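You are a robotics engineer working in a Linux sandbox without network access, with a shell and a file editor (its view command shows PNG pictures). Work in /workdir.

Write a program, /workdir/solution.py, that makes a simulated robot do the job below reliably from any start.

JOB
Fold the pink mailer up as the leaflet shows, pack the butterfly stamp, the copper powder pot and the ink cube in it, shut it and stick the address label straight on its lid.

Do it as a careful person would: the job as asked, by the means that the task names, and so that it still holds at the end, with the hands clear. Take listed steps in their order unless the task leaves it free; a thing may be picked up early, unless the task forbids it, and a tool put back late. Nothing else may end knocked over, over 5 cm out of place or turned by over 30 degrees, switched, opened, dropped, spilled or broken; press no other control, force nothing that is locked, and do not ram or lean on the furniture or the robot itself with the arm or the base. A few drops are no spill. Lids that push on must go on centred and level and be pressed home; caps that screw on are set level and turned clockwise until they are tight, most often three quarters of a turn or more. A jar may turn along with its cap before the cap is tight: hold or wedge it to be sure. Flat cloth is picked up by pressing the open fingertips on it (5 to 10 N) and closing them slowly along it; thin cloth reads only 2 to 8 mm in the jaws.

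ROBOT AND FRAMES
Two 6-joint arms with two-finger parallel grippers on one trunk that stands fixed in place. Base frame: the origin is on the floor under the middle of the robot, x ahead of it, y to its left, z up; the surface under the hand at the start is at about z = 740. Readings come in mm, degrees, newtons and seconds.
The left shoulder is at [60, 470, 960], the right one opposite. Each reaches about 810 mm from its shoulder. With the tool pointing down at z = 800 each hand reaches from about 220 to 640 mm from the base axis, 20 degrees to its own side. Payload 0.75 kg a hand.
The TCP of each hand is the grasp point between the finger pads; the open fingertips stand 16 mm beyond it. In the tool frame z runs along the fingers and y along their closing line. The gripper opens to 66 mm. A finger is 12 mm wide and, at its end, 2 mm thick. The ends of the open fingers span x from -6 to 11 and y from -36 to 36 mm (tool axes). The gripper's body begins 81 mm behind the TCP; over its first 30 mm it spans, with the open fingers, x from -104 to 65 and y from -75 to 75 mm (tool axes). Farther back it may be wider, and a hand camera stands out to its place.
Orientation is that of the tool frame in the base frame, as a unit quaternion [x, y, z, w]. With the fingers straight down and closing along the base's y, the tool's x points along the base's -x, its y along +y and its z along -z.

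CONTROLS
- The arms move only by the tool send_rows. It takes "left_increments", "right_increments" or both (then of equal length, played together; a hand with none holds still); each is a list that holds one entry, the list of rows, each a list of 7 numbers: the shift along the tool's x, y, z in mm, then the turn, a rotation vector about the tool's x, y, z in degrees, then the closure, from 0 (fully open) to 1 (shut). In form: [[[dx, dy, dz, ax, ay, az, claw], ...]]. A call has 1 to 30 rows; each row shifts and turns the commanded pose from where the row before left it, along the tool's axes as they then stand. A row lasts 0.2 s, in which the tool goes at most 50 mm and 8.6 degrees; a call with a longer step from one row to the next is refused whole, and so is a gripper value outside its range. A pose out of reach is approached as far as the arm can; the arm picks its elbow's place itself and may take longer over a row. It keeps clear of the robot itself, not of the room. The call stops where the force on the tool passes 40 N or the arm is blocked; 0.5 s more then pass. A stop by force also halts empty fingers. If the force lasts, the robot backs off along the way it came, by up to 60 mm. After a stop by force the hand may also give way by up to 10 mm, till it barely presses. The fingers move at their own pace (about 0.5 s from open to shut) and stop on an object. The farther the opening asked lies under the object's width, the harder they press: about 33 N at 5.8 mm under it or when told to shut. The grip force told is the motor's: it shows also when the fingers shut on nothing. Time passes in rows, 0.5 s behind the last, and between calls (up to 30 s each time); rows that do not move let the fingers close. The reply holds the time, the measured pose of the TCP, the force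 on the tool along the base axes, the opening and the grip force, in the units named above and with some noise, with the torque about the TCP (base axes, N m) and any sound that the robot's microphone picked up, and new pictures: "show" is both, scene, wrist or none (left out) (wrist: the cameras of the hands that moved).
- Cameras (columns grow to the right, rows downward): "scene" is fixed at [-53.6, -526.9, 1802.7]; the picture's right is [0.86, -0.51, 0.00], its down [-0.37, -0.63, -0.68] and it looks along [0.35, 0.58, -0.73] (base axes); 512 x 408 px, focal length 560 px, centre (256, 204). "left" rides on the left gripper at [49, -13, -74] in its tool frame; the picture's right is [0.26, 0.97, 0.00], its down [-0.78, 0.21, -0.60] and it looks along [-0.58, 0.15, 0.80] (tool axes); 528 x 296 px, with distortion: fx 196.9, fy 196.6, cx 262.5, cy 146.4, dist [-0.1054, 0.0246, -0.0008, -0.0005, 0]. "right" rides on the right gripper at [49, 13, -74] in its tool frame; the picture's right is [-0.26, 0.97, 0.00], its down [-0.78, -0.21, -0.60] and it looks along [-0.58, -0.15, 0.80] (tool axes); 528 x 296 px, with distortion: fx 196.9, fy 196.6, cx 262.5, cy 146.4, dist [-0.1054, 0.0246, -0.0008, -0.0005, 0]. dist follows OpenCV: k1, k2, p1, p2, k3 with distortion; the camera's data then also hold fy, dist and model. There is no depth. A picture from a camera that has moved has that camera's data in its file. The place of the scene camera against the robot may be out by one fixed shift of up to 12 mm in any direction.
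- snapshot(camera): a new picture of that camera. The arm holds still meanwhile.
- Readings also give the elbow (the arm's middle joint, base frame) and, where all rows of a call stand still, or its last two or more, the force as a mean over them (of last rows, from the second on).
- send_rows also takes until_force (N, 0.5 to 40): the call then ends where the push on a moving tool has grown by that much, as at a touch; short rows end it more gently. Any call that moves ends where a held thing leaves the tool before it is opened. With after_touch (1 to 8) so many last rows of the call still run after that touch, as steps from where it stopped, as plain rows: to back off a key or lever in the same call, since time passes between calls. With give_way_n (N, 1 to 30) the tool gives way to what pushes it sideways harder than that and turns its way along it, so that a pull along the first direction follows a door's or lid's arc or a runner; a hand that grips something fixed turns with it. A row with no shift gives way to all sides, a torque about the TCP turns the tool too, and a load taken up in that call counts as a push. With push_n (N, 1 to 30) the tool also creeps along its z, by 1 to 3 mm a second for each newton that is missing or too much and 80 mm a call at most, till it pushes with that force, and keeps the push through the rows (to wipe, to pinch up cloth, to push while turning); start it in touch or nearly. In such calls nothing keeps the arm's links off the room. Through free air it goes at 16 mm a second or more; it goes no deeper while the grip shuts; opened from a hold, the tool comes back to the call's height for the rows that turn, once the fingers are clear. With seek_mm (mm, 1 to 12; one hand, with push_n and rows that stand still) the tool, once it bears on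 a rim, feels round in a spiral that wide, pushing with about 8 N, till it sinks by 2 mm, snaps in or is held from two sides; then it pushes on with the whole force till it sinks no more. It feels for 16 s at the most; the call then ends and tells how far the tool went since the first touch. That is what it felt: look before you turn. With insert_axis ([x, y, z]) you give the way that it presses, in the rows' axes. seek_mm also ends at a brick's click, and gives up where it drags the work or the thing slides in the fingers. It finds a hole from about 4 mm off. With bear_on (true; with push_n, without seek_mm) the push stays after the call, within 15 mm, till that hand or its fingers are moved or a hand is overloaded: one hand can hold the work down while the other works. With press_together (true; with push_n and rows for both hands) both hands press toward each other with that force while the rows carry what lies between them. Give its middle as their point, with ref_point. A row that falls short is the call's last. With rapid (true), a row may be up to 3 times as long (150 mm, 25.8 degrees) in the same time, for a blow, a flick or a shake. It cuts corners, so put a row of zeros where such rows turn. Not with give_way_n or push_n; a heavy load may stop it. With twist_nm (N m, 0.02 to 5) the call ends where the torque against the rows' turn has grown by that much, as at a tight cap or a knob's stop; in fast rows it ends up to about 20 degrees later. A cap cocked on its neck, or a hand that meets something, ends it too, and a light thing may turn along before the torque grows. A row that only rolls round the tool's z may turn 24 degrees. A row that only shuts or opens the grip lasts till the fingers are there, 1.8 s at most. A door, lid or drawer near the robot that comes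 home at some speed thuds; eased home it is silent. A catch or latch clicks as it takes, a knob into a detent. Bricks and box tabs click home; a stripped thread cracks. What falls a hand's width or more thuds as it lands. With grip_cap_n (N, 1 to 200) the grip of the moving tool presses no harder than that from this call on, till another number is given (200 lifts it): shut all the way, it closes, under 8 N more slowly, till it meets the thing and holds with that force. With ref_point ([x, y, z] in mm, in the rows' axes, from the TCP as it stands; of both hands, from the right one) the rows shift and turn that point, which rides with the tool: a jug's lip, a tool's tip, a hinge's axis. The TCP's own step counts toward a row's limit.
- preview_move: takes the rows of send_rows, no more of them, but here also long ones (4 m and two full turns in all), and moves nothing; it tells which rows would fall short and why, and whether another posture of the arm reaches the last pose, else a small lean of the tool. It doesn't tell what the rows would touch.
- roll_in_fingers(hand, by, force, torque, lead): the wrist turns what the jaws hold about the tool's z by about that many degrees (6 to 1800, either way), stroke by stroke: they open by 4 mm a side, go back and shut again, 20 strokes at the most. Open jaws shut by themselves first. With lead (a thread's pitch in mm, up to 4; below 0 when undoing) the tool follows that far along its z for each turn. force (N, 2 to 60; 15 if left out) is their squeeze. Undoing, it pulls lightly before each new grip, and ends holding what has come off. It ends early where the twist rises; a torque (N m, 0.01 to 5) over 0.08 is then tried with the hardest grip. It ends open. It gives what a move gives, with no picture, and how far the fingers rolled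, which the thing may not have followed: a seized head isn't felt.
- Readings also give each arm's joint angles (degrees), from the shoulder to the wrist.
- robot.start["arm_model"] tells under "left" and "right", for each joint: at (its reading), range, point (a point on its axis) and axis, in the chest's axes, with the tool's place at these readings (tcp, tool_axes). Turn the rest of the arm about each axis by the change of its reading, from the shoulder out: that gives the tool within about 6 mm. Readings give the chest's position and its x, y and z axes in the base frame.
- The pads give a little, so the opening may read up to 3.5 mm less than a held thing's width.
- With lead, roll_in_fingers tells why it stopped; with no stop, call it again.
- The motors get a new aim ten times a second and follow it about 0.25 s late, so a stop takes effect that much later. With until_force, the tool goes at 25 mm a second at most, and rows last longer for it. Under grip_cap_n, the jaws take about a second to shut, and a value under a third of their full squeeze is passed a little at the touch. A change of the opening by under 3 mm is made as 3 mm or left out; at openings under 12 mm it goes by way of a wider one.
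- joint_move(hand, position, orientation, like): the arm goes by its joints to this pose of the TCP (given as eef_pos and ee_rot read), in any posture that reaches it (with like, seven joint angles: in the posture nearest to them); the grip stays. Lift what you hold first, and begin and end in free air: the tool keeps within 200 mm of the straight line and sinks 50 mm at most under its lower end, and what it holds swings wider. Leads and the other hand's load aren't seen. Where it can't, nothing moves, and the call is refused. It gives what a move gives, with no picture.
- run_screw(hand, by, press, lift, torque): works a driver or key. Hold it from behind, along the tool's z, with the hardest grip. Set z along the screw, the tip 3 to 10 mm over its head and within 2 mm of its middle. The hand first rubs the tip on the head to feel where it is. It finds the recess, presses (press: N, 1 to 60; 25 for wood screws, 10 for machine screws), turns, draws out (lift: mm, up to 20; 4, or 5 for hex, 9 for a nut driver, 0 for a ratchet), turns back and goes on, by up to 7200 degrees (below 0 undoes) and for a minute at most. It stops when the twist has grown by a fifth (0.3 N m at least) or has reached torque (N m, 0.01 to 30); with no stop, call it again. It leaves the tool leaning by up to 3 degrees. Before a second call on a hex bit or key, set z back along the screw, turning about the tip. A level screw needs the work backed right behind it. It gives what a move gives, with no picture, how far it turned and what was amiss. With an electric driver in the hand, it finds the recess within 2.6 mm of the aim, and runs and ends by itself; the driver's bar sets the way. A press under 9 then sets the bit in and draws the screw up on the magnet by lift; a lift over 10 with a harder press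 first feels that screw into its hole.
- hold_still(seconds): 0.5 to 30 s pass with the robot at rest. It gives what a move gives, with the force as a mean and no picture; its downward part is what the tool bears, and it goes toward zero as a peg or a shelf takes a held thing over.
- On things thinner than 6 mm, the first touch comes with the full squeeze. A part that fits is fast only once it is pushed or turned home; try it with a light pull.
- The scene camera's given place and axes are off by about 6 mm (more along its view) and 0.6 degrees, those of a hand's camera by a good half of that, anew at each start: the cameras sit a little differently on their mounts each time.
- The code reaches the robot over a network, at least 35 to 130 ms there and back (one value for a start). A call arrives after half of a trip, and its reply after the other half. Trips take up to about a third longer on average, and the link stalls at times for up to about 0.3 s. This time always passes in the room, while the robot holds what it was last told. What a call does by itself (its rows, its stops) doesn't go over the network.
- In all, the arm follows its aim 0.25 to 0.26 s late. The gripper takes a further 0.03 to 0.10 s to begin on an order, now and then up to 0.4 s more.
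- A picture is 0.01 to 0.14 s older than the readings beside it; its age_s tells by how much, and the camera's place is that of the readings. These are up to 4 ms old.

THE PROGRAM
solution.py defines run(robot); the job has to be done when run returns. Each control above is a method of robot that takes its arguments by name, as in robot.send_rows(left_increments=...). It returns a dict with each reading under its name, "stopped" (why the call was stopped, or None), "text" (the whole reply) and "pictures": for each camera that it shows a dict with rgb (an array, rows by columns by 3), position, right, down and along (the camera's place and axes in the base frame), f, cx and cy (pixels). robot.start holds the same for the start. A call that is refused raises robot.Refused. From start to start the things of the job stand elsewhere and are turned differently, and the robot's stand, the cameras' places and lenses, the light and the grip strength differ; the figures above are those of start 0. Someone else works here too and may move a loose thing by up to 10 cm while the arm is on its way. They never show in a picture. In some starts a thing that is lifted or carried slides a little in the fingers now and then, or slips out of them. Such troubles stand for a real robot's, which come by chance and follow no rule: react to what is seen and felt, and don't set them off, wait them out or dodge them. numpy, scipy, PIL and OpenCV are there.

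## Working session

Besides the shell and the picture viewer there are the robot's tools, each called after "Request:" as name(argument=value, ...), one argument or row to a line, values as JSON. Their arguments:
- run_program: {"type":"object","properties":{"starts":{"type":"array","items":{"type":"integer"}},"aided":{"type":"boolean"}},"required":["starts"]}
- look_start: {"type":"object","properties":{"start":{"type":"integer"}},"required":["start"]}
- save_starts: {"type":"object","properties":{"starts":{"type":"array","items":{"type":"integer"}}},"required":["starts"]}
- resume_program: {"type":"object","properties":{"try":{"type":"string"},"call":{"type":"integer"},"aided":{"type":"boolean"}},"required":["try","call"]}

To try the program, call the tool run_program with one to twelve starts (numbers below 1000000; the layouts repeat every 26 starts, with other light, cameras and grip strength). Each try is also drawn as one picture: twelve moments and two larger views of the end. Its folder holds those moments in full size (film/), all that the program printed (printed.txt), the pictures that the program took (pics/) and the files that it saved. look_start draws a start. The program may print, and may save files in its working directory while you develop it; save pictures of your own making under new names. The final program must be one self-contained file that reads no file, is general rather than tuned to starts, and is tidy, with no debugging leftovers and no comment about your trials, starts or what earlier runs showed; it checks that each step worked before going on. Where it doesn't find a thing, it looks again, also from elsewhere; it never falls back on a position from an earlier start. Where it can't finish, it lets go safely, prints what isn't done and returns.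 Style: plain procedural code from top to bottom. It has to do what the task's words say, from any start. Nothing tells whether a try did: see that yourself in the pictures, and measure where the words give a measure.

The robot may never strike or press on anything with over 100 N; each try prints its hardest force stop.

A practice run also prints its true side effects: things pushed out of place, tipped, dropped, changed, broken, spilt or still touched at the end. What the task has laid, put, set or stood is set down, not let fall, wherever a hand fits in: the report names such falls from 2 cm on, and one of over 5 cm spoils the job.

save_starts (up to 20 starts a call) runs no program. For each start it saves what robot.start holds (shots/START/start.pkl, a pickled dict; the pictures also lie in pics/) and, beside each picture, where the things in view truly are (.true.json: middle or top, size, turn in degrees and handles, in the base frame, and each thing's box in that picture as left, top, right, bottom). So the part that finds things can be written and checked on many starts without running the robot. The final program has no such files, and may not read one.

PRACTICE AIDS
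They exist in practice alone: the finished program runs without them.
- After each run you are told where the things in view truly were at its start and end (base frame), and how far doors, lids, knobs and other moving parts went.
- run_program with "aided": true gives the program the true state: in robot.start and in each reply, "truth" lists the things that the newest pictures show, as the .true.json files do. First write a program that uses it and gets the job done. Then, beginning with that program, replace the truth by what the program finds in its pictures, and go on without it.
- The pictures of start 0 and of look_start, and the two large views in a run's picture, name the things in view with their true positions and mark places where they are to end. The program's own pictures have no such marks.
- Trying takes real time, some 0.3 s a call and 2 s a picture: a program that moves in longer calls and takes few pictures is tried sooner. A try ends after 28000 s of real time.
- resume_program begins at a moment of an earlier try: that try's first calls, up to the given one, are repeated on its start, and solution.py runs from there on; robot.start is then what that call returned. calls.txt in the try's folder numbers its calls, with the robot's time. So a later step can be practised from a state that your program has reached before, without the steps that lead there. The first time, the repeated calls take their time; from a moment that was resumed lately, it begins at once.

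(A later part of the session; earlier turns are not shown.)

```bash
cd /workdir && wc src/*.py && sed -n 1,420p src/c_job.py
```

```text
  376  2238 15095 src/a_motion.py
  200  1459  9558 src/b_vision.py
  802  4798 34004 src/c_job.py
  182  1028  8246 src/dev.py
 1560  9523 66903 total
# ---------------------------------------------------------------- poses about the mailer

def at(u, v, z=0.0):
    """A point given in the mailer's frame, with z counted from the table."""
    return np.r_[S['place'][:2], TABLE] + Rz(S['place'][2]) @ [u, v, z]


def lean(azimuth, tilt, roll=0.0):
    """Hand axes with the azimuth counted from the mailer's u."""
    return hand_axes(S['place'][2] + azimuth, tilt, roll)


def pitched(R, angle):
    """Hand axes turned about the mailer's u, the tips toward the lid."""
    return rotv(np.radians(angle) * heading(S['place'][2])) @ R


def sideways(h, tilt=30, pitch=0, roll=None):
    """Hand axes that lean in from the hand's own side, by default with the camera toward the robot."""
    return pitched(lean(90 + 90 * SIDE[h], tilt, 90 * SIDE[h] if roll is None else roll), pitch)


def facing(h, tilt=0):
    return sideways(h, tilt, 19 - tilt / 6)


def side_arc(h, crease, v, angle, radius, ahead=0.0):
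    """Point on the arc of a flap that folds in from the hand's side."""
    return at(SIDE[h] * (crease + radius * cos(angle) - ahead), v, radius * sin(angle))


def front_arc(u, angle, radius, ahead=0.0):
    return at(u, -51.5 - radius * cos(angle) + ahead, radius * sin(angle))


def ear_key(h, wall, width=None, press=0):
    """A grip on the standing back ear when the back wall is at that angle."""
    offset, roll = (20, 0) if h == 'left' else (46, 180)
    p = at(SIDE[h] * 84.8, 51.5 + 26 * cos(wall) - 20 * sin(wall), 1.4 + 26 * sin(wall) + 20 * cos(wall))
    return key(p, lean(90, wall - offset, roll), width, press)


def under_key(v, z, tilt, width=66):
    """The right hand's lower finger under the front wall."""
    return key(at(22, v, z), lean(105, tilt, -90), width, finger=1)


def sweep_key(h, angle, z=16):
    """Shut fingertips on the circle of a front ear."""
    R = sideways(h, np.interp(angle, (20, 80), (8, 24)), np.interp(angle, (20, 90, 150), (22, 0, -12)))
    return key(at(SIDE[h] * (84.8 + 33 * cos(angle)), -51.5 + 33 * sin(angle), z), R, 0)


def curl_key(h, u, z, tilt, width, v=-14):
    """The leading finger of the hand that rolls a side wall over."""
    return key(at(SIDE[h] * u, v, z), facing(h, tilt), width, finger=-1)


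def wall_key(h, width=None, press=0):
    return key(at(SIDE[h] * 85, -14, 26), facing(h), width, press)


def wing_key(h, angle, radius=30):
    """Fingers that carry a wing of the upright lid round while the rear one stays behind the lid."""
    u, v = 76.8 + radius * cos(angle) + 5 * sin(angle), LID - radius * sin(angle)
    width = max(0, LID + 4 - v)
    return key(at(SIDE[h] * u, v + width / 2, 114), sideways(h, 50 if h == 'left' else 35, roll=180), width)


def tuck_key(angle, radius=36):
    """Shut fingertips on the back of the tuck flap of the upright lid."""
    p = at(0, LID - radius * sin(angle) + 3 * cos(angle), 154.6 + radius * cos(angle) + 4 * sin(angle))
    return key(p, sideways('right', 35, roll=180), 0)


def on_lid(lid, radius):
    """(v, z) of a point on the outside of the lid."""
    return np.array([52.4 - radius * sin(lid) + 1.4 * cos(lid), 54.5 + radius * cos(lid) + 1.4 * sin(lid)])


def on_tuck(lid, tuck, depth):
    a = lid + tuck
    return np.array([52.4 - 100.1 * sin(lid) - depth * sin(a) + 1.4 * cos(a), 54.5 + 100.1 * cos(lid) + depth * cos(a) + 1.4 * sin(a)])


def lid_key(lid):
    return key(at(0, *on_lid(lid, 86)), sideways('right', np.interp(lid, (0, 60), (35, 15)), np.interp(lid, (0, 70), (0, 28)), 0), 0)


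def vee_key(front, back, lead=(0, 0), press=0):
    """The right hand's two fingertips at two points (v, z) in the mailer's middle plane."""
    d = back - front
    v, z = (front + back) / 2 + lead
    return key(at(0, v, z + 1.5), sideways('right', 15, np.degrees(np.arctan2(d[1], d[0])), 0), np.linalg.norm(d), press)


def item_key(name, foot, azimuth, width=None):
    """A grip on a thing whose foot is at that point."""
    item = ITEMS[name]
    return key(foot + item['ahead'] * heading(azimuth) + item['grip'] * UP, hand_axes(azimuth, item['pitch']), width)


def packed_key(name, width=None):
    return item_key(name, at(*ITEMS[name]['goal'], CARD), S['place'][2] + 90, width)


def lay_key(angle, radius, width=0, back=0):
    """The right hand with the label's near end, its far end on the lid."""
    R = lean(90, np.interp(angle, (5, 52), (58, S['label tilt'])), -90)
    return key(at(LABEL_U, 49 - radius * cos(angle) - back, 55.5 + radius * sin(angle)), R, width, finger=1 if width else 0)


def drag_keys(middle, swing, z=CARD, press=0):
    """Both hands' tips on the flat blank, on either side of a point."""
    keys = {}
    for h, s in SIDE.items():
        p = np.r_[middle, TABLE + z] + 72 * heading(swing - 90 * s)
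        tilt = np.interp(np.linalg.norm((p - S[h]['point'][1])[:2]), (420, 700), (10, 36))
        keys[h] = key(p, hand_axes(65 * s, tilt, 90 * s), 0, press)
    return keys


# ---------------------------------------------------------------- room to work

def needs(stage):
    """The most demanding keys of a stage, and the angles at which the card then stands."""
    if stage in HANDS:
        h, o, s = stage, other(stage), SIDE[stage]
        return [(o, key(at(-s * 34, 42), sideways(o, 20), 0)), (h, key(at(s * 210, -18), sideways(h, 8), 66, finger=1)),
                (h, key(at(s * 142, 74), sideways(h, 8), 66, finger=1)), (h, key(at(s * 51, 74), sideways(h, 25), 30, finger=1))], {}
    if stage == 'back':
        return [('left', ear_key('left', 0, 33))], {}
    if stage == 'front':
        return [('left', ear_key('left', 82, 0)), ('left', ear_key('left', 18, 33)), ('right', under_key(-106, 10, 26)),
                ('right', under_key(-78, 8, 34)), ('right', key(at(14, -108, 20), sideways('right'), 0)),
                ('left', key(at(-10, 33), sideways('left', 30, 9), 0))], {'back': 30}
    if stage in ('left ear', 'right ear'):
        h = stage.split()[0]
        return [(h, key(at(SIDE[h] * 108, -100, 16), sweep_key(h, 0)[1], 0)), (h, sweep_key(h, 90)), (h, sweep_key(h, 162)),
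                (other(h), key(at(0, 0), sideways(other(h), 28), 0))], {'back': 35}
    if stage in ('left side', 'right side'):
        h = stage.split()[0]
        hold = [('right', ear_key('right', a, 33)) for a in (40, 95)] if h == 'left' else [('left', wall_key('left', 0))]
        return hold + [(h, key(at(SIDE[h] * 206, -20, 8), facing(h, 30), 66, finger=1)), (h, curl_key(h, 176, 52, 34, 14)),
                       (h, wall_key(h, 0))], {'back': 90, 'left outer': 90 * (h == 'right')}
    lid = [tuck_key(-35, 42), lid_key(-12), lid_key(80), lay_key(52, 74), lay_key(4, 72, 16, 24)]
    return ([('left', packed_key(name, 50)) for name in ITEMS] + [(h, wing_key(h, -40, 38)) for h in HANDS]
            + [('left', wall_key('left', 0))] + [('right', k) for k in lid]), {'back': 90, 'left outer': 90, 'right outer': 90}


def gap(P, names):
    """How far points stay from the things of those names."""
    least = np.full(P.shape[:-1], 99.0)
    for name in names:
        top, yaw = S['seen'][name]
        for middle, half in FEEDER if name == LABEL else [(-ITEMS[name]['size'] * UP / 2, ITEMS[name]['size'] / 2)]:
            Q = np.abs((P - top) @ Rz(yaw) - middle) - half
            least = np.minimum(least, np.linalg.norm(np.maximum(Q, 0), axis=-1) + np.minimum(Q.max(-1), 0))
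    return least


def balls_at(h, goal):
    p, R, width, _ = goal
    balls = hand_balls(h, width)
    return p + (balls[:, :3] - TIP) @ R.T, balls[:, 3]


def hand_room(h, goal, names, shifts=np.zeros((1, 3))):
    """For each shift of a key, the least that is left of the arm's reach, the wrist's bend and the gaps to stand and things."""
    P, r = balls_at(h, goal)
    P = P + shifts[:, None]
    x, y, z = (goal[0] - 216 * goal[1][:, 2] + shifts - S[h]['point'][1]).T
    level = np.hypot(x, y)
    span = np.hypot(level, z)
    slope = np.arctan2(z, level) - np.arccos(np.minimum((span ** 2 - 3450) / (600 * span), 1))
    forearm = np.c_[x / level * np.cos(slope), y / level * np.cos(slope), np.sin(slope)]
    bend = np.degrees(np.arccos(np.minimum(forearm @ goal[1][:, 2], 1)))
    stand = np.hypot(np.maximum(P[..., 0] - 180, 0), np.maximum(P[..., 2] - 833, 0)) - 5
    return np.min([585 - span, bend - 1, (np.minimum(stand, gap(P, names)) - r).min(1)], axis=0)


def card_points(fold, place):
    frames = panel_frames(fold, place)
    return np.vstack([PANEL_EDGE[name][::6] @ R.T + t for name, (R, t) in frames.items()])


def best_shift(keys, card, names, middle, flat):
    """The shift that brings a point of the mailer to where keys and card have most room, and that room."""
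    XY = np.mgrid[280:445:5.0, -100:205:5.0].reshape(2, -1).T
    shifts = np.vstack([np.zeros(3), np.c_[XY - middle[:2], np.zeros(len(XY))]])
    room = np.min([hand_room(h, k, names, shifts) for h, k in keys] + [gap(card + shifts[:, None], names).min(1)], axis=0)
    high = np.vstack([balls_at(h, k)[0] + np.outer(balls_at(h, k)[1], [1, 0, 0]) for h, k in keys] + [card] * flat)
    leaflet = S['far'] + 10 - (high[:, 0] - 0.6 * (high[:, 2] - TABLE)).max() - shifts[:, 0]
    support = middle[0] + shifts[:, 0] - min(S['near'] + 100, 365) + 10
    room = np.min([room, leaflet, support], axis=0)
    i = np.argmax(np.minimum(room, 14) - 0.04 * np.linalg.norm(shifts, axis=1) - 3 * shifts.any(1))
    return shifts[i], room[i]


def best_place(stage, names=None):
    """The shift of the mailer that suits a stage, and the room that it leaves."""
    keys, fold = needs(stage)
    return best_shift(keys, card_points(fold, S['place']), S['seen'] if names is None else names, at(0, 0), not fold)


def make_room(h, stage):
    """Drag the mailer with the hand that holds it to the place for a stage."""
    shift = best_place(stage)[0]
    if shift.any():
        p, R = aimed(h)
        press = S[h]['press']
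        lag = 0.35 * press * shift / np.linalg.norm(shift)
        glide(h, [key(p + shift + lag, R, None, press), key(p + shift, R, None, press)], 4)
        S['place'][:2] += shift[:2]


# ---------------------------------------------------------------- looking and holding

def park(h):
    rise(h, 200)
    travel(h, key([300, -SIDE[h] * 400, 950], hand_axes(SIDE[h] * 20, 0), 66))


def aside(h):
    """Take a hand to its place beside the mailer, from where its camera sees it."""
    goal = key(at(0, 0, 140) - [40, SIDE[h] * 170, 0], rotv([0, -0.25, 0]) @ hand_axes(90 * SIDE[h], 25, 90 * SIDE[h]), 66)
    if np.linalg.norm(aimed(h)[0] - goal[0]) > 40:
        rise(h, 90)
        travel(h, goal)


def look(*creases):
    """Measure the mailer anew, the free hands standing aside; the creases named may have moved far."""
    for h in HANDS:
        if not S[h]['press']:
            aside(h)
    locate(creases)


def pin(h, u, v, R, force=17, height=12):
    """Hold the base down with the shut fingertips, in place of the other hand."""
    if S[other(h)]['press']:
        aside(other(h))
    descend(h, key(at(u, v, height), R, 0), height + 2 if S[h]['press'] else 110)
    glide(h, [key(at(u, v, CARD), R), key(at(u, v, CARD), R, 0, force)], 3)


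def pinch(h, goal, press, height=110):
    """Take a panel between the fingers and bear down on it."""
    descend(h, goal, height)
    grip(h, 0)
    if S[h]['width'] < 0.8:
        raise Failed('there is no card between the %s fingers' % h)
    glide(h, [key(*goal[:2], 0, press)], 3)


def clear_hands():
    """Let go of the card and lift both hands."""
    for h in HANDS:
        try:
            if S[h]['press']:
                glide(h, [key(*aimed(h))])
            if S[h]['opening'] < S[h]['width'] - 0.8:
                grip(h, min(66, S[h]['width'] + 16), grip_cap_n=200)
            rise(h, max(110, aimed(h)[0][2] - TABLE + 50))
        except Failed:
            continue
    S['carrying'] = False


def attempt(what, act, *args, tries=3):
    """Repeat a step until it reports that it has worked."""
    for _ in range(tries):
        try:
            if act(*args):
                return
        except Failed as trouble:
            print('Trouble while trying to %s: %s' % (what, trouble))
            clear_hands()
            if 'far' in S:
                look(*PANELS)
    raise Failed('could not ' + what)


# ---------------------------------------------------------------- getting ready

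def survey():
    """Find the blank and the other things, and calibrate both arms on pictures of the blank from many sides."""
    for h in HANDS:
        park(h)
    if not overview():
        return False
    pics, middle = [], at(0, 60)
    for h in HANDS:
        d = middle - S[h]['point'][1]
        azimuth = np.degrees(np.arctan2(d[1], d[0]))
        for back, height, swing, tilt, roll in ((120, 130, -10, 20, 45), (60, 150, 0, 15, 0), (110, 100, 15, 35, -60),
                                                (40, 120, 0, 30, -130), (20, 130, -5, 35, 60), (60, 130, 0, 25, 110)):
            for k in range(30):
                goal = key(middle - (back + 4 * k) * heading(azimuth) + height * UP,
                           hand_axes(azimuth + SIDE[h] * swing, tilt + k, SIDE[h] * roll), 66)
                if np.linalg.norm(goal[0] - 216 * goal[1][:, 2] - S[h]['point'][1]) < 560:
                    break
            travel(h, goal)
            pics.append(view(h))
        park(h)
    if not calibrate(pics):
        return False
    x = card_points({}, S['place'])[:, 0]
    S.update(near=x.min(), far=max(x.max(), 560))
    return all(search(name) for name in list(ITEMS) + [LABEL])


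def grasps(name, top, yaw):
    """Azimuths from which the left hand can take a thing at that place, the best first, with the room that each leaves."""
    d = top - S['left']['point'][1]
    outward = np.degrees(np.arctan2(d[1], d[0]))
    azimuths = outward + np.arange(-90, 91, 15) if name == POT else yaw + np.arange(4) * 90
    rest = [n for n in S['seen'] if n != name]
    options = [(a, hand_room('left', item_key(name, np.r_[top[:2], TABLE], a, 66), rest)[0]) for a in azimuths]
    return sorted(options, key=lambda o: 0.1 * abs(wrap(o[0] - outward)) - min(o[1], 10) + 50 * (abs(wrap(o[0] - outward)) > 100))


def pick_up(name):
    """Take a thing from the table with the left hand and tell from which azimuth."""
    h = 'left'
    for _ in range(4):
        top, yaw = S['seen'][name]
        azimuth = grasps(name, top, yaw)[0][0]
        descend(h, over(item_key(name, np.r_[top[:2], TABLE], azimuth, 66), 62), 100)
        if not spot(name, h):
            if not search(name):
                break
        elif np.linalg.norm(S['seen'][name][0] - top) < 12:
            top, seen_yaw = S['seen'][name]
            azimuth += 0 if name == POT else (seen_yaw - azimuth + 45) % 90 - 45
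            goal = item_key(name, np.r_[top[:2], TABLE], azimuth, 66)
            settle(h, over(goal, 45))
            settle(h, goal)
            grip(h, 0, grip_cap_n=20)
            if not 28 < S[h]['width'] < 54:
                raise Failed('the %s is not in the fingers' % name)
            S['carrying'] = True
            return azimuth
    raise Failed('the %s is not to be found' % name)


def set_down(goal):
    """Lower the thing in the left hand until it stands, let go and lift the hand."""
    h = 'left'
    p, R = goal[:2]
    if S[h]['width'] < 28:
        raise Failed('the thing has slipped out of the fingers')
    settle(h, key(p + 10 * UP, R))
    glide(h, [key(p, R), key(p, R, None, 2)], 3)
    S['carrying'] = False
    grip(h, S[h]['width'] + 9, grip_cap_n=200)
    rise(h, 75)


def working_area():
    """Balls (centres, radii) that the hands and the card will fill while the mailer is folded."""
    start = S['place'].copy()
    S['place'] = np.r_[at(0, 50)[:2] - [50, 0], -90]
    P, r = [card_points({}, start)], []
    for stage in STAGES:
        shift, room = best_place(stage)
        bare, most = best_place(stage, [LABEL])
        S['place'][:2] += (shift if room > min(most, 9) - 3 else bare)[:2]
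        keys, fold = needs(stage)
        P.append(card_points(fold, S['place']))
        r += [balls_at(h, k) for h, k in keys]
    S['place'] = start
    P = np.vstack(P)
    return np.vstack([P] + [b[0] for b in r]), np.concatenate([np.zeros(len(P))] + [b[1] for b in r])


def clear_space():
    """Move the things that lie in the way of the folding farther off."""
    P, r = working_area()
    for name, item in ITEMS.items():
        if (gap(P, [name]) - r).min() > 6:
            continue
        tops = np.array([S['seen'][n][0] for n in ITEMS])
        spots = np.mgrid[S['near'] + 75:S['far'] + 30:10, 100:tops[:, 1].max() + 25:10].reshape(2, -1).T
        rest = tops[[n != name for n in ITEMS], :2]
        low = P[:, 2] - r < TABLE + 45
        room = np.minimum((np.linalg.norm(spots[:, None] - P[low, :2], axis=2) - r[low]).min(1) - 32,
                          np.linalg.norm(spots[:, None] - rest, axis=2).min(1) - 65)
        foot = np.r_[spots[np.argmax(np.minimum(room, 25) - 0.02 * np.linalg.norm(spots - S['seen'][name][0][:2], axis=1))], TABLE]
        turned = S['seen'][name][1] - pick_up(name)
        azimuth = max(np.arange(-90, 31, 15), key=lambda a: min(15, hand_room('left', item_key(name, foot, a, 56), set(S['seen']) - {name})[0])
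                      - 0.05 * abs(a + 25))
        goal = item_key(name, foot, azimuth)
        descend('left', over(goal, 70), 70)
        set_down(goal)
        S['seen'][name] = foot + item['size'] * UP, azimuth + turned
        if not spot(name, 'left'):
            return False
    return True


def turn_blank():
    """Slide the flat blank round under both hands' fingertips until its lid points away from the robot."""
    look()
    x, y, yaw = S['place']
    whole = wrap(-90 - yaw)
    if abs(whole) < 4 and np.linalg.norm(best_place('left')[0]) < 20:
        return True
    turn, middle = np.clip(whole, -60, 60), at(0, 50)

    def turned(angle):
        return np.r_[middle[:2] - 50 * heading(yaw + angle + 90)[:2], yaw + angle]

    card = np.vstack([card_points({}, turned(a)) for a in np.linspace(0, turn, 2 + int(abs(turn) / 15))])
    keys = [item for a in (-turn / 2, turn / 2) for item in drag_keys(middle[:2], a).items()]
    free = best_shift(keys, card, S['seen'], middle, True)[0][:2]
    S['place'] = turned(turn) + np.r_[free, 0]
    final = best_place('left')[0][:2] if turn == whole else np.zeros(2)
    way = [(np.zeros(2), -turn / 2), (free, -turn / 2), (free, turn / 2 + 3 * np.sign(turn)), (free + final, turn / 2)]
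```

```bash
cd /workdir && sed -n 420,802p src/c_job.py
```

```text
    way = [(np.zeros(2), -turn / 2), (free, -turn / 2), (free, turn / 2 + 3 * np.sign(turn)), (free + final, turn / 2)]
    for h, k in drag_keys(middle[:2], -turn / 2, 12).items():
        descend(h, k)
    rows = [drag_keys(middle[:2], -turn / 2, z, press) for z, press in ((9, 0), (6, 0), (CARD, 0), (CARD, 3), (CARD, 6), (CARD, 9))]
    for (p0, a0), (p1, a1) in zip(way, way[1:]):
        n = int(max(np.linalg.norm(p1 - p0) / 5, abs(a1 - a0) / 3)) + 1
        rows += [drag_keys(middle[:2] + p0 + f * (p1 - p0), a0 + f * (a1 - a0), CARD, 9) for f in np.arange(1, n + 1) / n]
    rows += [drag_keys(middle[:2] + free + final, turn / 2, z, press) for z, press in ((CARD, 5), (CARD, 0), (10, 0), (25, 0))]
    play({h: solve(h, [row[h] for row in rows]) for h in HANDS})
    S['place'][:2] += final
    return False


# ---------------------------------------------------------------- folding the tray

def lift_edge(h, crease, v, length):
    """Raise a flat side flap by the friction of a finger pressed against its edge."""
    R = sideways(h, 8)

    def edge(angle, radius, ahead=0, z=0):
        return key(side_arc(h, crease, v, angle, radius, ahead) + z * UP, R, 66, finger=1)

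    descend(h, edge(0, length + 6, z=8))
    glide(h, [edge(0, length + 6, z=-2.5), edge(0, length, z=-2), edge(0, length, 12)], 2)
    glide(h, [edge(a, length, 12) for a in range(5, 56, 5)], 3)
    glide(h, [edge(50, length + 14), edge(25, length + 12), edge(8, length + 8)])


def fold_back_ear(h):
    """Lift a back ear and fold it flat over, so that it springs back to upright."""
    o, name = other(h), h + ' back ear'

    def push(angle, radius, tilt, width, ahead=0, z=0):
        return key(side_arc(h, 84.8, 74, angle, radius, ahead) + z * UP, sideways(h, tilt), width, finger=1)

    pin(o, -SIDE[h] * 34, 42, sideways(o, 20))
    make_room(o, h)
    look()
    if S['fold'][name] < 18:
        lift_edge(h, 84.8, 74, 48.4)
    else:
        descend(h, push(8, 56.4, 8, 66))
    glide(h, [push(a, 48.4, 8, 66 - 36 * (a - 25) / 65, 4, -min(14, 48.4 * sin(a) - 6)) for a in np.linspace(25, 90, 9)]
          + [push(a, 34, 8 + 17 * (a - 90) / 90, 30, z=2) for a in np.linspace(105, 180, 8)], 6)
    glide(h, [push(a, 34 + (180 - a) / 4, 25, 30) for a in np.linspace(165, 90, 6)], 8)
    S['fold'][name] = 91
    look(name)
    return S['fold'][name] > 78


def lift_inner_wall(h):
    """Break the crease of an inner wall, so that a finger can get under the side later."""
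    o, name = other(h), h + ' inner'
    pin(o, -SIDE[h] * 36, -18, sideways(o, 20))
    look()
    lift_edge(h, 148.1, -18, 52.2)
    S['fold'][name] = 24
    look(name)
    return S['fold'][name] + S['fold'][h + ' top'] + S['fold'][h + ' outer'] > 14


def turn_ear(h, wall, press):
    """Swing the back wall to an angle by the ear that the hand holds."""
    glide(h, [ear_key(h, a, 0, press) for a in np.linspace(S['fold']['back'], wall, 6)[1:]], 4, 4)
    S['fold']['back'] = wall


def start_front_wall():
    """Rock the base up by the back wall, get a finger under the front wall and give that its first fold."""
    h = 'right'
    if S['fold']['back'] < 20:
        pin('left', -36, 20, sideways('left', 20), 10)
        make_room('left', 'back')
    rise('left')
    look()
    pinch('left', ear_key('left', S['fold']['back'], 33), 3)
    turn_ear('left', 45, 6)
    make_room('left', 'front')
    turn_ear('left', 84, 9)
    turn_ear('left', 18, 4)
    S['fold'].update(back=35, base=17)
    look('base', 'back')
    descend(h, under_key(-112, 45, 20, 56))
    glide(h, [under_key(-106, 10, 26), under_key(-78, 8, 34)], 8)
    let_go('left')
    pin('left', -10, 0, sideways('left', 33), 20, 45)
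    keys = [key(front_arc(22, a, min(42, 28 + a / 5)) + 2 * UP, lean(105 + a / 4, 38 - a / 8, -90), 66 - a / 3, finger=1)
            for a in np.linspace(30, 102, 6)]
    glide(h, keys, 6)
    glide(h, [key(front_arc(22, a, r), keys[-1][1], 40, finger=1) for a, r in ((60, 46), (42, 56), (42, 70))], 8)
    S['fold'].update(base=0, front=42)
    look('front', 'back')
    return S['fold']['front'] > 28


def fold_front_wall():
    """Fold the front wall flat onto the base, so that it springs back to upright."""
    h = 'right'
    R = sideways(h)
    pin('left', -10, 33, sideways('left', 30, 9), 20)
    make_room('left', 'front')
    look()
    descend(h, key(at(14, -108, 20), R, 0))
    glide(h, [key(front_arc(14, a, 54, -7) - 14 * UP, R) for a in (42, 55, 70, 85)]
          + [key(front_arc(14, a, 44, -4) + 2 * UP, R) for a in np.linspace(100, 180, 7)])
    glide(h, [key(aimed(h)[0], R, 0, 8)], 3)
    glide(h, [key(front_arc(14, a, 44 + (180 - a) / 4), R) for a in np.linspace(165, 90, 6)], 8)
    S['fold'].update({'front': 87, 'left front ear': -30, 'right front ear': -30})
    look('front', 'left front ear', 'right front ear')
    return S['fold']['front'] > 76


def fold_front_ear(h):
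    """Sweep a front ear round against the wall, which the other hand keeps leaning out a little."""
    s, o, name = SIDE[h], other(h), h + ' front ear'
    pin(o, 0, -29, sideways(o, 28))
    make_room(o, h + ' ear')
    glide(o, [key(aimed(o)[0], sideways(o, 28, 5), 0, S[o]['press'])], 3, 3)
    look('front')
    R = sweep_key(h, 0)[1]
    descend(h, key(at(s * 108, -106, 70), R, 0), 100)
    glide(h, [key(at(s * 108, -96, 16), R)], 15, free=True)
    glide(h, [sweep_key(h, a) for a in np.r_[-40:36:15, 50:163:16]])
    glide(h, [sweep_key(h, 135, 20), sweep_key(h, 110, 45), sweep_key(h, 90, 80)], 8)
    S['fold'][name] = 85
    look(name, 'front')
    return S['fold'][name] > 72


def right_front_wall():
    """Nudge the front wall upright."""
    h = 'left'
    R = sideways(h, 24, 15)
    pin('right', 5, 5, sideways('right', 28))
    look()
    descend(h, key(at(-45, -80, 44), R, 0))
    glide(h, [key(at(-45, -54, 44), R)], 3)
    glide(h, [key(at(-45, -72, 48), R), key(at(-50, -72, 100), R)], 10)
    S['fold']['front'] = 88
    look('front')
    return S['fold']['front'] > 82


def raise_side(h):
    """Get a finger under the lifted inner wall and break the outer wall's crease."""
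    R = facing(h, 30)

    def lift(angle, radius):
        return key(side_arc(h, 88.2, -20, angle, radius), R, 66, finger=1)

    descend(h, key(at(SIDE[h] * 204, -20, 8), R, 66, finger=1))
    glide(h, [key(at(SIDE[h] * 180, -20, 8), R, 66, finger=1), lift(15, 88), lift(30, 88)], 4)
    glide(h, [lift(a, 88) for a in (45, 60, 75, 88)])
    glide(h, [lift(65, 95), lift(48, 115), lift(45, 165)], 8)
    S['fold'][h + ' outer'] = 34


def roll_side(h):
    """Stand an outer wall up, curl its inner wall over the ears and press the tab into its slot."""
    o, creases = other(h), [h + ' outer', h + ' top', h + ' inner']
    if h == 'left' and S[o]['opening'] >= S[o]['width'] - 0.8:
        pin(o, 5, 5, sideways(o, 28))
        make_room(o, 'left side')
        rise(o)
        look()
        pinch(o, ear_key(o, S['fold']['back'], 33), 6)
    if h == 'left':
        turn_ear(o, 82, 11)
    elif not S[o]['press']:
        pinch(o, wall_key(o, 24), 8, 75)
        make_room(o, 'right side')
    look()
    if S['fold'][h + ' outer'] < 25:
        raise_side(h)
        look(*creases)
    descend(h, curl_key(h, 176, 52, 34, 14))
    glide(h, [curl_key(h, 88.2 + 76 * cos(a), 1.4 + 76 * sin(a), 33 - (a - 45) / 8, 14 + (a - 45) / 4) for a in np.linspace(45, 108, 6)]
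          + [curl_key(h, 57, 60, 25, 36)])
    if h == 'left':
        turn_ear(o, 95, 11)
    glide(h, [curl_key(h, 51, 45, 25, 42), curl_key(h, 53, 26, 18, 38), curl_key(h, 60, 15, 9, 29)], 3)
    z = where(h, fingertip(aimed(h)[1], S[h]['width'], -1))[0][2] - TABLE + 4
    S['clicked'] = False
    glide(h, [curl_key(h, 61, z, 8, 28), curl_key(h, 74, z + 2, 1, 14), curl_key(h, 79, z + 2, 0, 0)], 3)
    grip(h, 0)
    grip(h, 0, grip_cap_n=10)
    p, R = where(h)
    for press in (10, 18):
        glide(h, [key(p, R, 0, press)], 3)
    glide(h, [key(where(h)[0], R, 0)], 3)
    grip(h, 33, grip_cap_n=200)
    rise(h, 75)
    p, R = at(SIDE[h] * 83.5, -16, 57), facing(h)
    settle(h, key(p + 12 * UP, R, 0))
    for press in (13, 22):
        glide(h, [key(p, R, 0, press)], 3)
    rise(h, 75)
    S['fold'].update(dict.fromkeys(creases, 90))
    if h == 'left' and S['clicked']:
        let_go(o, 22, 12)
    look(*creases)
    return S['clicked']


# ---------------------------------------------------------------- packing and shutting

def place_tray():
    """Slide the tray to where it is packed, shut and labelled."""
    h = 'left'
    if not S[h]['press']:
        pinch(h, wall_key(h, 24), 8, 75)
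    make_room(h, 'tray')
    let_go(h)
    look()
    return np.linalg.norm(best_place('tray')[0]) < 15


def pack(name):
    h = 'left'
    gate = key(at(-200, -35, 100), packed_key(name)[1])
    if packed(name):
        return True
    descend(h, gate)
    pick_up(name)
    descend(h, gate, 100)
    locate(())
    goal = packed_key(name)
    glide(h, [key(at(ITEMS[name]['goal'][0], -25, 85), goal[1])], 15, 7, True)
    settle(h, over(goal, 72))
    set_down(goal)
    S['seen'][name] = at(*ITEMS[name]['goal'], CARD + ITEMS[name]['size'][2]), S['place'][2]
    glide(h, [key(at(ITEMS[name]['goal'][0], -20, 90), goal[1], 66)], 15, 7, True)
    found = spot(name, h)
    glide(h, [gate], 20, 7, True)
    return (found or search(name)) and packed(name)


def packed(name):
    u, v, z = (S['seen'][name][0] - at(0, 0)) @ Rz(S['place'][2])
    return abs(u) < 55 and abs(v) < 32 and z < 50


def fold_wing(h):
    descend(h, wing_key(h, -40, 38), 170)
    glide(h, [wing_key(h, a) for a in np.r_[-15:166:15, 175]])
    grip(h, 0)


def leave_wing(h):
    glide(h, [wing_key(h, a, r) for a, r in ((175, 30), (150, 30), (120, 30), (90, 30), (55, 36), (40, 60))], 8)
    rise(h, 170)
    S['fold'][h + ' wing'] = 100


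def fold_lid_flaps():
    """Fold both wings and the tuck flap of the upright lid, one hand always holding the lid."""
    h = 'right'
    look()
    pinch(h, key(at(10, LID, 134), sideways(h, 35, roll=180), 40), 6, 225)
    fold_wing('left')
    glide('left', [key(*aimed('left'), 0, 6)], 3)
    let_go(h, 30, 110)
    fold_wing(h)
    leave_wing(h)
    descend(h, tuck_key(-35, 42), 225)
    glide(h, [tuck_key(a) for a in (-15, 0, 15, 30, 45, 60, 75, 90, 105, 118, 130)])
    glide(h, [tuck_key(a, r) for a, r in ((100, 36), (70, 38), (40, 42), (20, 70))], 8)
    S['fold']['tuck'] = 55
    leave_wing('left')
    look('left wing', 'right wing', 'tuck', 'lid')
    return min(S['fold']['left wing'], S['fold']['right wing']) > 86 and S['fold']['tuck'] > 35


def shut_lid():
    """Break the lid's crease, then bring the lid down with one finger on it and one holding the tuck flap in."""
    h, o = 'right', 'left'
    span = np.array([cos(28), sin(28)])

    def on_flap(lid, tuck, lead):
        return vee_key(on_tuck(lid, tuck, 33), on_tuck(lid, tuck, 33) + 40 * span, lead)

    def on_both(lid, tuck, depth, lead):
        return vee_key(on_tuck(lid, tuck, depth), on_lid(lid, 76), lead)

    def on_top(lid, radius, lead=(0, 0), press=0):
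        return vee_key(on_lid(lid, radius) - 60 * span, on_lid(lid, radius), lead, press)

    R = sideways(o, 35)
    descend(o, key(at(-86, 5, 68), R, 0), 130)
    glide(o, [key(at(-86, 5, 56), R), key(at(-86, 5, 56), R, 0, 20)], 3)
    look()
    clear = vee_key(np.array([-20, 146]), np.array([-20, 146]) + 10 * span)
    if S['fold']['lid'] < 30:
        descend(h, lid_key(-12), 220)
        glide(h, [lid_key(a) for a in range(0, 81, 10)], 7)
        glide(h, [lid_key(a) for a in (65, 50, 36)] + [clear], 8)
    else:
        descend(h, clear, 200)
    glide(h, [on_flap(38, 50, (0, 0))], 8)
    glide(h, [on_flap(48, 55, (0, -2)), on_flap(55, 64, (1, -3)), on_flap(56, 80, (4, -3)), on_both(55, 98, 32, (7, -2)),
              on_both(55, 109, 31, (9, -2)), on_both(65, 108, 30, (9, -3)), on_both(76, 106, 25, (9, -4))], 4)
    glide(h, [on_top(78, 80, (0, -4))], 2)
    glide(h, [on_top(90, 82, (0, -2)), on_top(90, 82, press=12)], 3)
    rise(h, 130)
    rise(o, 130)
    S['fold'].update(lid=90, tuck=90)
    look('lid', 'tuck')
    return S['fold']['lid'] > 85 and S['fold']['tuck'] > 80


# ---------------------------------------------------------------- the label

def label_key(y, z, width, tilt=None):
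    """The right hand's lower fingertip at a place along the label in the feeder."""
    middle, yaw = S['seen'][LABEL]
    return key(middle + y * heading(yaw + 90) + z * UP, hand_axes(yaw + 90, tilt or S['label tilt'], -90), width, finger=1)


def take_label():
    """Pinch the end of the label that stands out of the feeder and peel it off."""
    h = 'right'
    room = {tilt: min(8, hand_room(h, label_key(-62, -12, 40, tilt), [])[0]) - 0.2 * abs(tilt - 45) for tilt in range(36, 55, 3)}
    S['label tilt'] = max(room, key=room.get)
    descend(h, label_key(-66, 45, 40), 170)
    if not spot(LABEL, h) and not search(LABEL):
        return False
    descend(h, label_key(-62, -12, 40), 100)
    glide(h, [label_key(-36, -12, 40)], 4)
    glide(h, [label_key(-33, -6, 25), label_key(-32, 0, 8)], 2)
    grip(h, 0)
    glide(h, [label_key(-30, 20, 0), label_key(-35, 45, 0), label_key(-60, 80, 0)], 3)
    return True


def stick_label():
    """Set the label's far end on the lid, lay it down toward the front and press it on all over."""
    h, o = 'right', 'left'
    R = sideways(o, 30)
    look()
    if not take_label():
        return False
    descend(h, over(lay_key(52, 74), 130), 150)
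    settle(h, over(lay_key(52, 74), 122))
    glide(h, [lay_key(a, r) for a, r in ((52, 74), (48, 73.8), (40, 73.5), (30, 73), (20, 72.5), (12, 72), (6, 72))], 3)
    descend(o, key(at(LABEL_U, 35, 70), R, 0))
    glide(o, [key(at(LABEL_U, 35, 56), R), key(at(LABEL_U, 35, 56), R, 0, 4)], 3)
    glide(h, [lay_key(6, 72, 16), lay_key(4, 72, 16, 12), lay_key(6, 72, 16, 24)], 2)
    aside(h)
    for u, v in [(u, v) for v in (30, 0, -30) for u in (0, -22, 22)]:
        p = at(LABEL_U + u, v, 56)
        glide(o, [key(aimed(o)[0], R), key(aimed(o)[0] + 10 * UP, R), key(p + 10 * UP, R), key(p, R), key(p, R, 0, 5)], 4)
    rise(o)
    look()
    S['seen'][LABEL] = at(LABEL_U, 0, 56), S['place'][2]
    return spot(LABEL, h) or spot(LABEL, o)


# ---------------------------------------------------------------- the job

def steps():
    """What has to be done, in order: its name, how often to try, the function and its arguments."""
    todo = [('find the things', 3, survey), ('clear a space for folding', 3, clear_space), ('turn the blank', 8, turn_blank)]
    for h in HANDS:
        todo += [('fold the %s back ear' % h, 3, fold_back_ear, h), ('lift the %s inner wall' % h, 3, lift_inner_wall, h)]
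    todo += [('lift the front wall', 3, start_front_wall), ('fold the front wall', 3, fold_front_wall)]
    todo += [('fold the %s front ear' % h, 3, fold_front_ear, h) for h in HANDS[::-1]]
    todo += [('set the front wall upright', 3, right_front_wall)]
    todo += [('roll the %s side wall' % h, 4, roll_side, h) for h in HANDS]
    todo += [('place the tray', 3, place_tray)] + [('pack the ' + name, 4, pack, name) for name in ITEMS]
    return todo + [('fold the flaps of the lid', 3, fold_lid_flaps), ('shut the lid', 3, shut_lid), ('stick the label on', 1, stick_label)]


def run(robot):
    setup(robot)
    todo = steps()
    try:
        while todo:
            what, tries, act, *args = todo[0]
            attempt(what, act, *args, tries=tries)
            todo.pop(0)
    except (Failed, robot.Refused) as trouble:
        print('Stopped: %s. Not done: %s.' % (trouble, '; '.join(step[0] for step in todo)))
        clear_hands()
```

```bash
cd /workdir && cat tmp/views.py && cat tmp/data.py tmp/log.py && ls runs | tail -5 && ls runs/060* | head -50
```

```text
import sys; sys.path.insert(0,'/workdir/tmp')
from data import *
G={}; exec(''.join(open('/workdir/src/%s.py'%n).read() for n in ('a_motion','b_vision','c_job')),G); globals().update(G)
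D=load('060'); pic=[r for r in D if r['n']==113][0]['pics'][1]
mask=pic['rgb'].max(-1)<62; mask[:100]=0
mask=cv2.morphologyEx(mask.astype(np.uint8),cv2.MORPH_OPEN,np.ones((5,5)))>0
S['place']=np.array([0,0,-90.])
states=[{'left back ear':90,'right back ear':90,'left inner':25,'right inner':25},{'left back ear':90,'right back ear':90,'left inner':25,'right inner':25,'front':80,'back':35,'right front ear':85,'left front ear':-30},
 {'left back ear':90,'right back ear':90,'front':90,'back':90,'right front ear':90,'left front ear':90,'left wing':100,'right wing':100,'tuck':55,**{h+k:90 for h in HANDS for k in (' outer',' top',' inner')}}]
rows=[]
for (u,v,z,az,tilt,pitch,roll) in ((170,-90,170,90,28,14,90),(180,0,200,90,15,0,0),(150,-80,200,55,15,0,0),(130,-70,220,40,15,0,0)):
    R=rotv([0,-np.radians(pitch),0])@hand_axes(az,tilt,roll); p=at(u,v,z)-R@TIP
    c=p+R@pic['seat'][0]; C=R@pic['seat'][1]; row=[]
    for st in states:
        im=np.full((296,528,3),(200,170,110),np.uint8); fr=panel_frames(st,S['place'])
        polys=[(np.linalg.norm((PANEL_EDGE[n]@Q.T+t).mean(0)-c),project(pic,(PANEL_EDGE[n]@Q.T+t-c)@C)) for n,(Q,t) in fr.items()]
        for d,uv in sorted(polys,key=lambda x:-x[0]):
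            cv2.fillPoly(im,[uv.astype(np.int32)],(220,140,170)); cv2.polylines(im,[uv.astype(np.int32)],True,(60,0,0))
        im[mask]//=4; row.append(im)
    rows.append(np.hstack(row))
cv2.imwrite('/workdir/tmp/m.png',cv2.resize(np.vstack(rows),None,fx=.75,fy=.75,interpolation=cv2.INTER_AREA)[...,::-1])
import pickle, glob, cv2, numpy as np
def load(run):
    d=glob.glob(f'/workdir/runs/{run}*')[0]; f=open(d+'/data.pkl','rb'); out=[]
    while True:
        try: r=pickle.load(f)
        except EOFError: return out
        for p in r['pics']: p['rgb']=cv2.imdecode(p.pop('png'),1)
        out.append(r)
import pickle,sys,glob,numpy as np
d=glob.glob(f'/workdir/runs/{sys.argv[1]}*')[0]
f=open(d+'/log.pkl','rb'); a,b=int(sys.argv[2]),int(sys.argv[3]); hs=sys.argv[4:] or ['left','right']
def s(v): return '%4.0f %4.0f %4.0f'%tuple(v)
while True:
    try: r=pickle.load(f)
    except EOFError: break
    if a<=r['n']<=b: print(r['n'],*['| %s %s off %s P%2.0f F %s w%2.0f'%(h[0],s(r[h]['tip']),s(r[h]['off']),r[h]['press'],s(r[h]['F']),r[h]['w']) for h in hs],'<'.join(r['by'].split('<')[-2:]))
056_start5
057_start5
058_start5
059_start5
060_start5
calls.txt
ck_00.pkl
ck_01.pkl
ck_02.pkl
ck_03.pkl
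ck_04.pkl
ck_05.pkl
ck_06.pkl
ck_07.pkl
ck_08.pkl
ck_09.pkl
ck_10.pkl
ck_11.pkl
data.pkl
film
film.png
log.pkl
notes.txt
pics
printed.txt
solution.py
```

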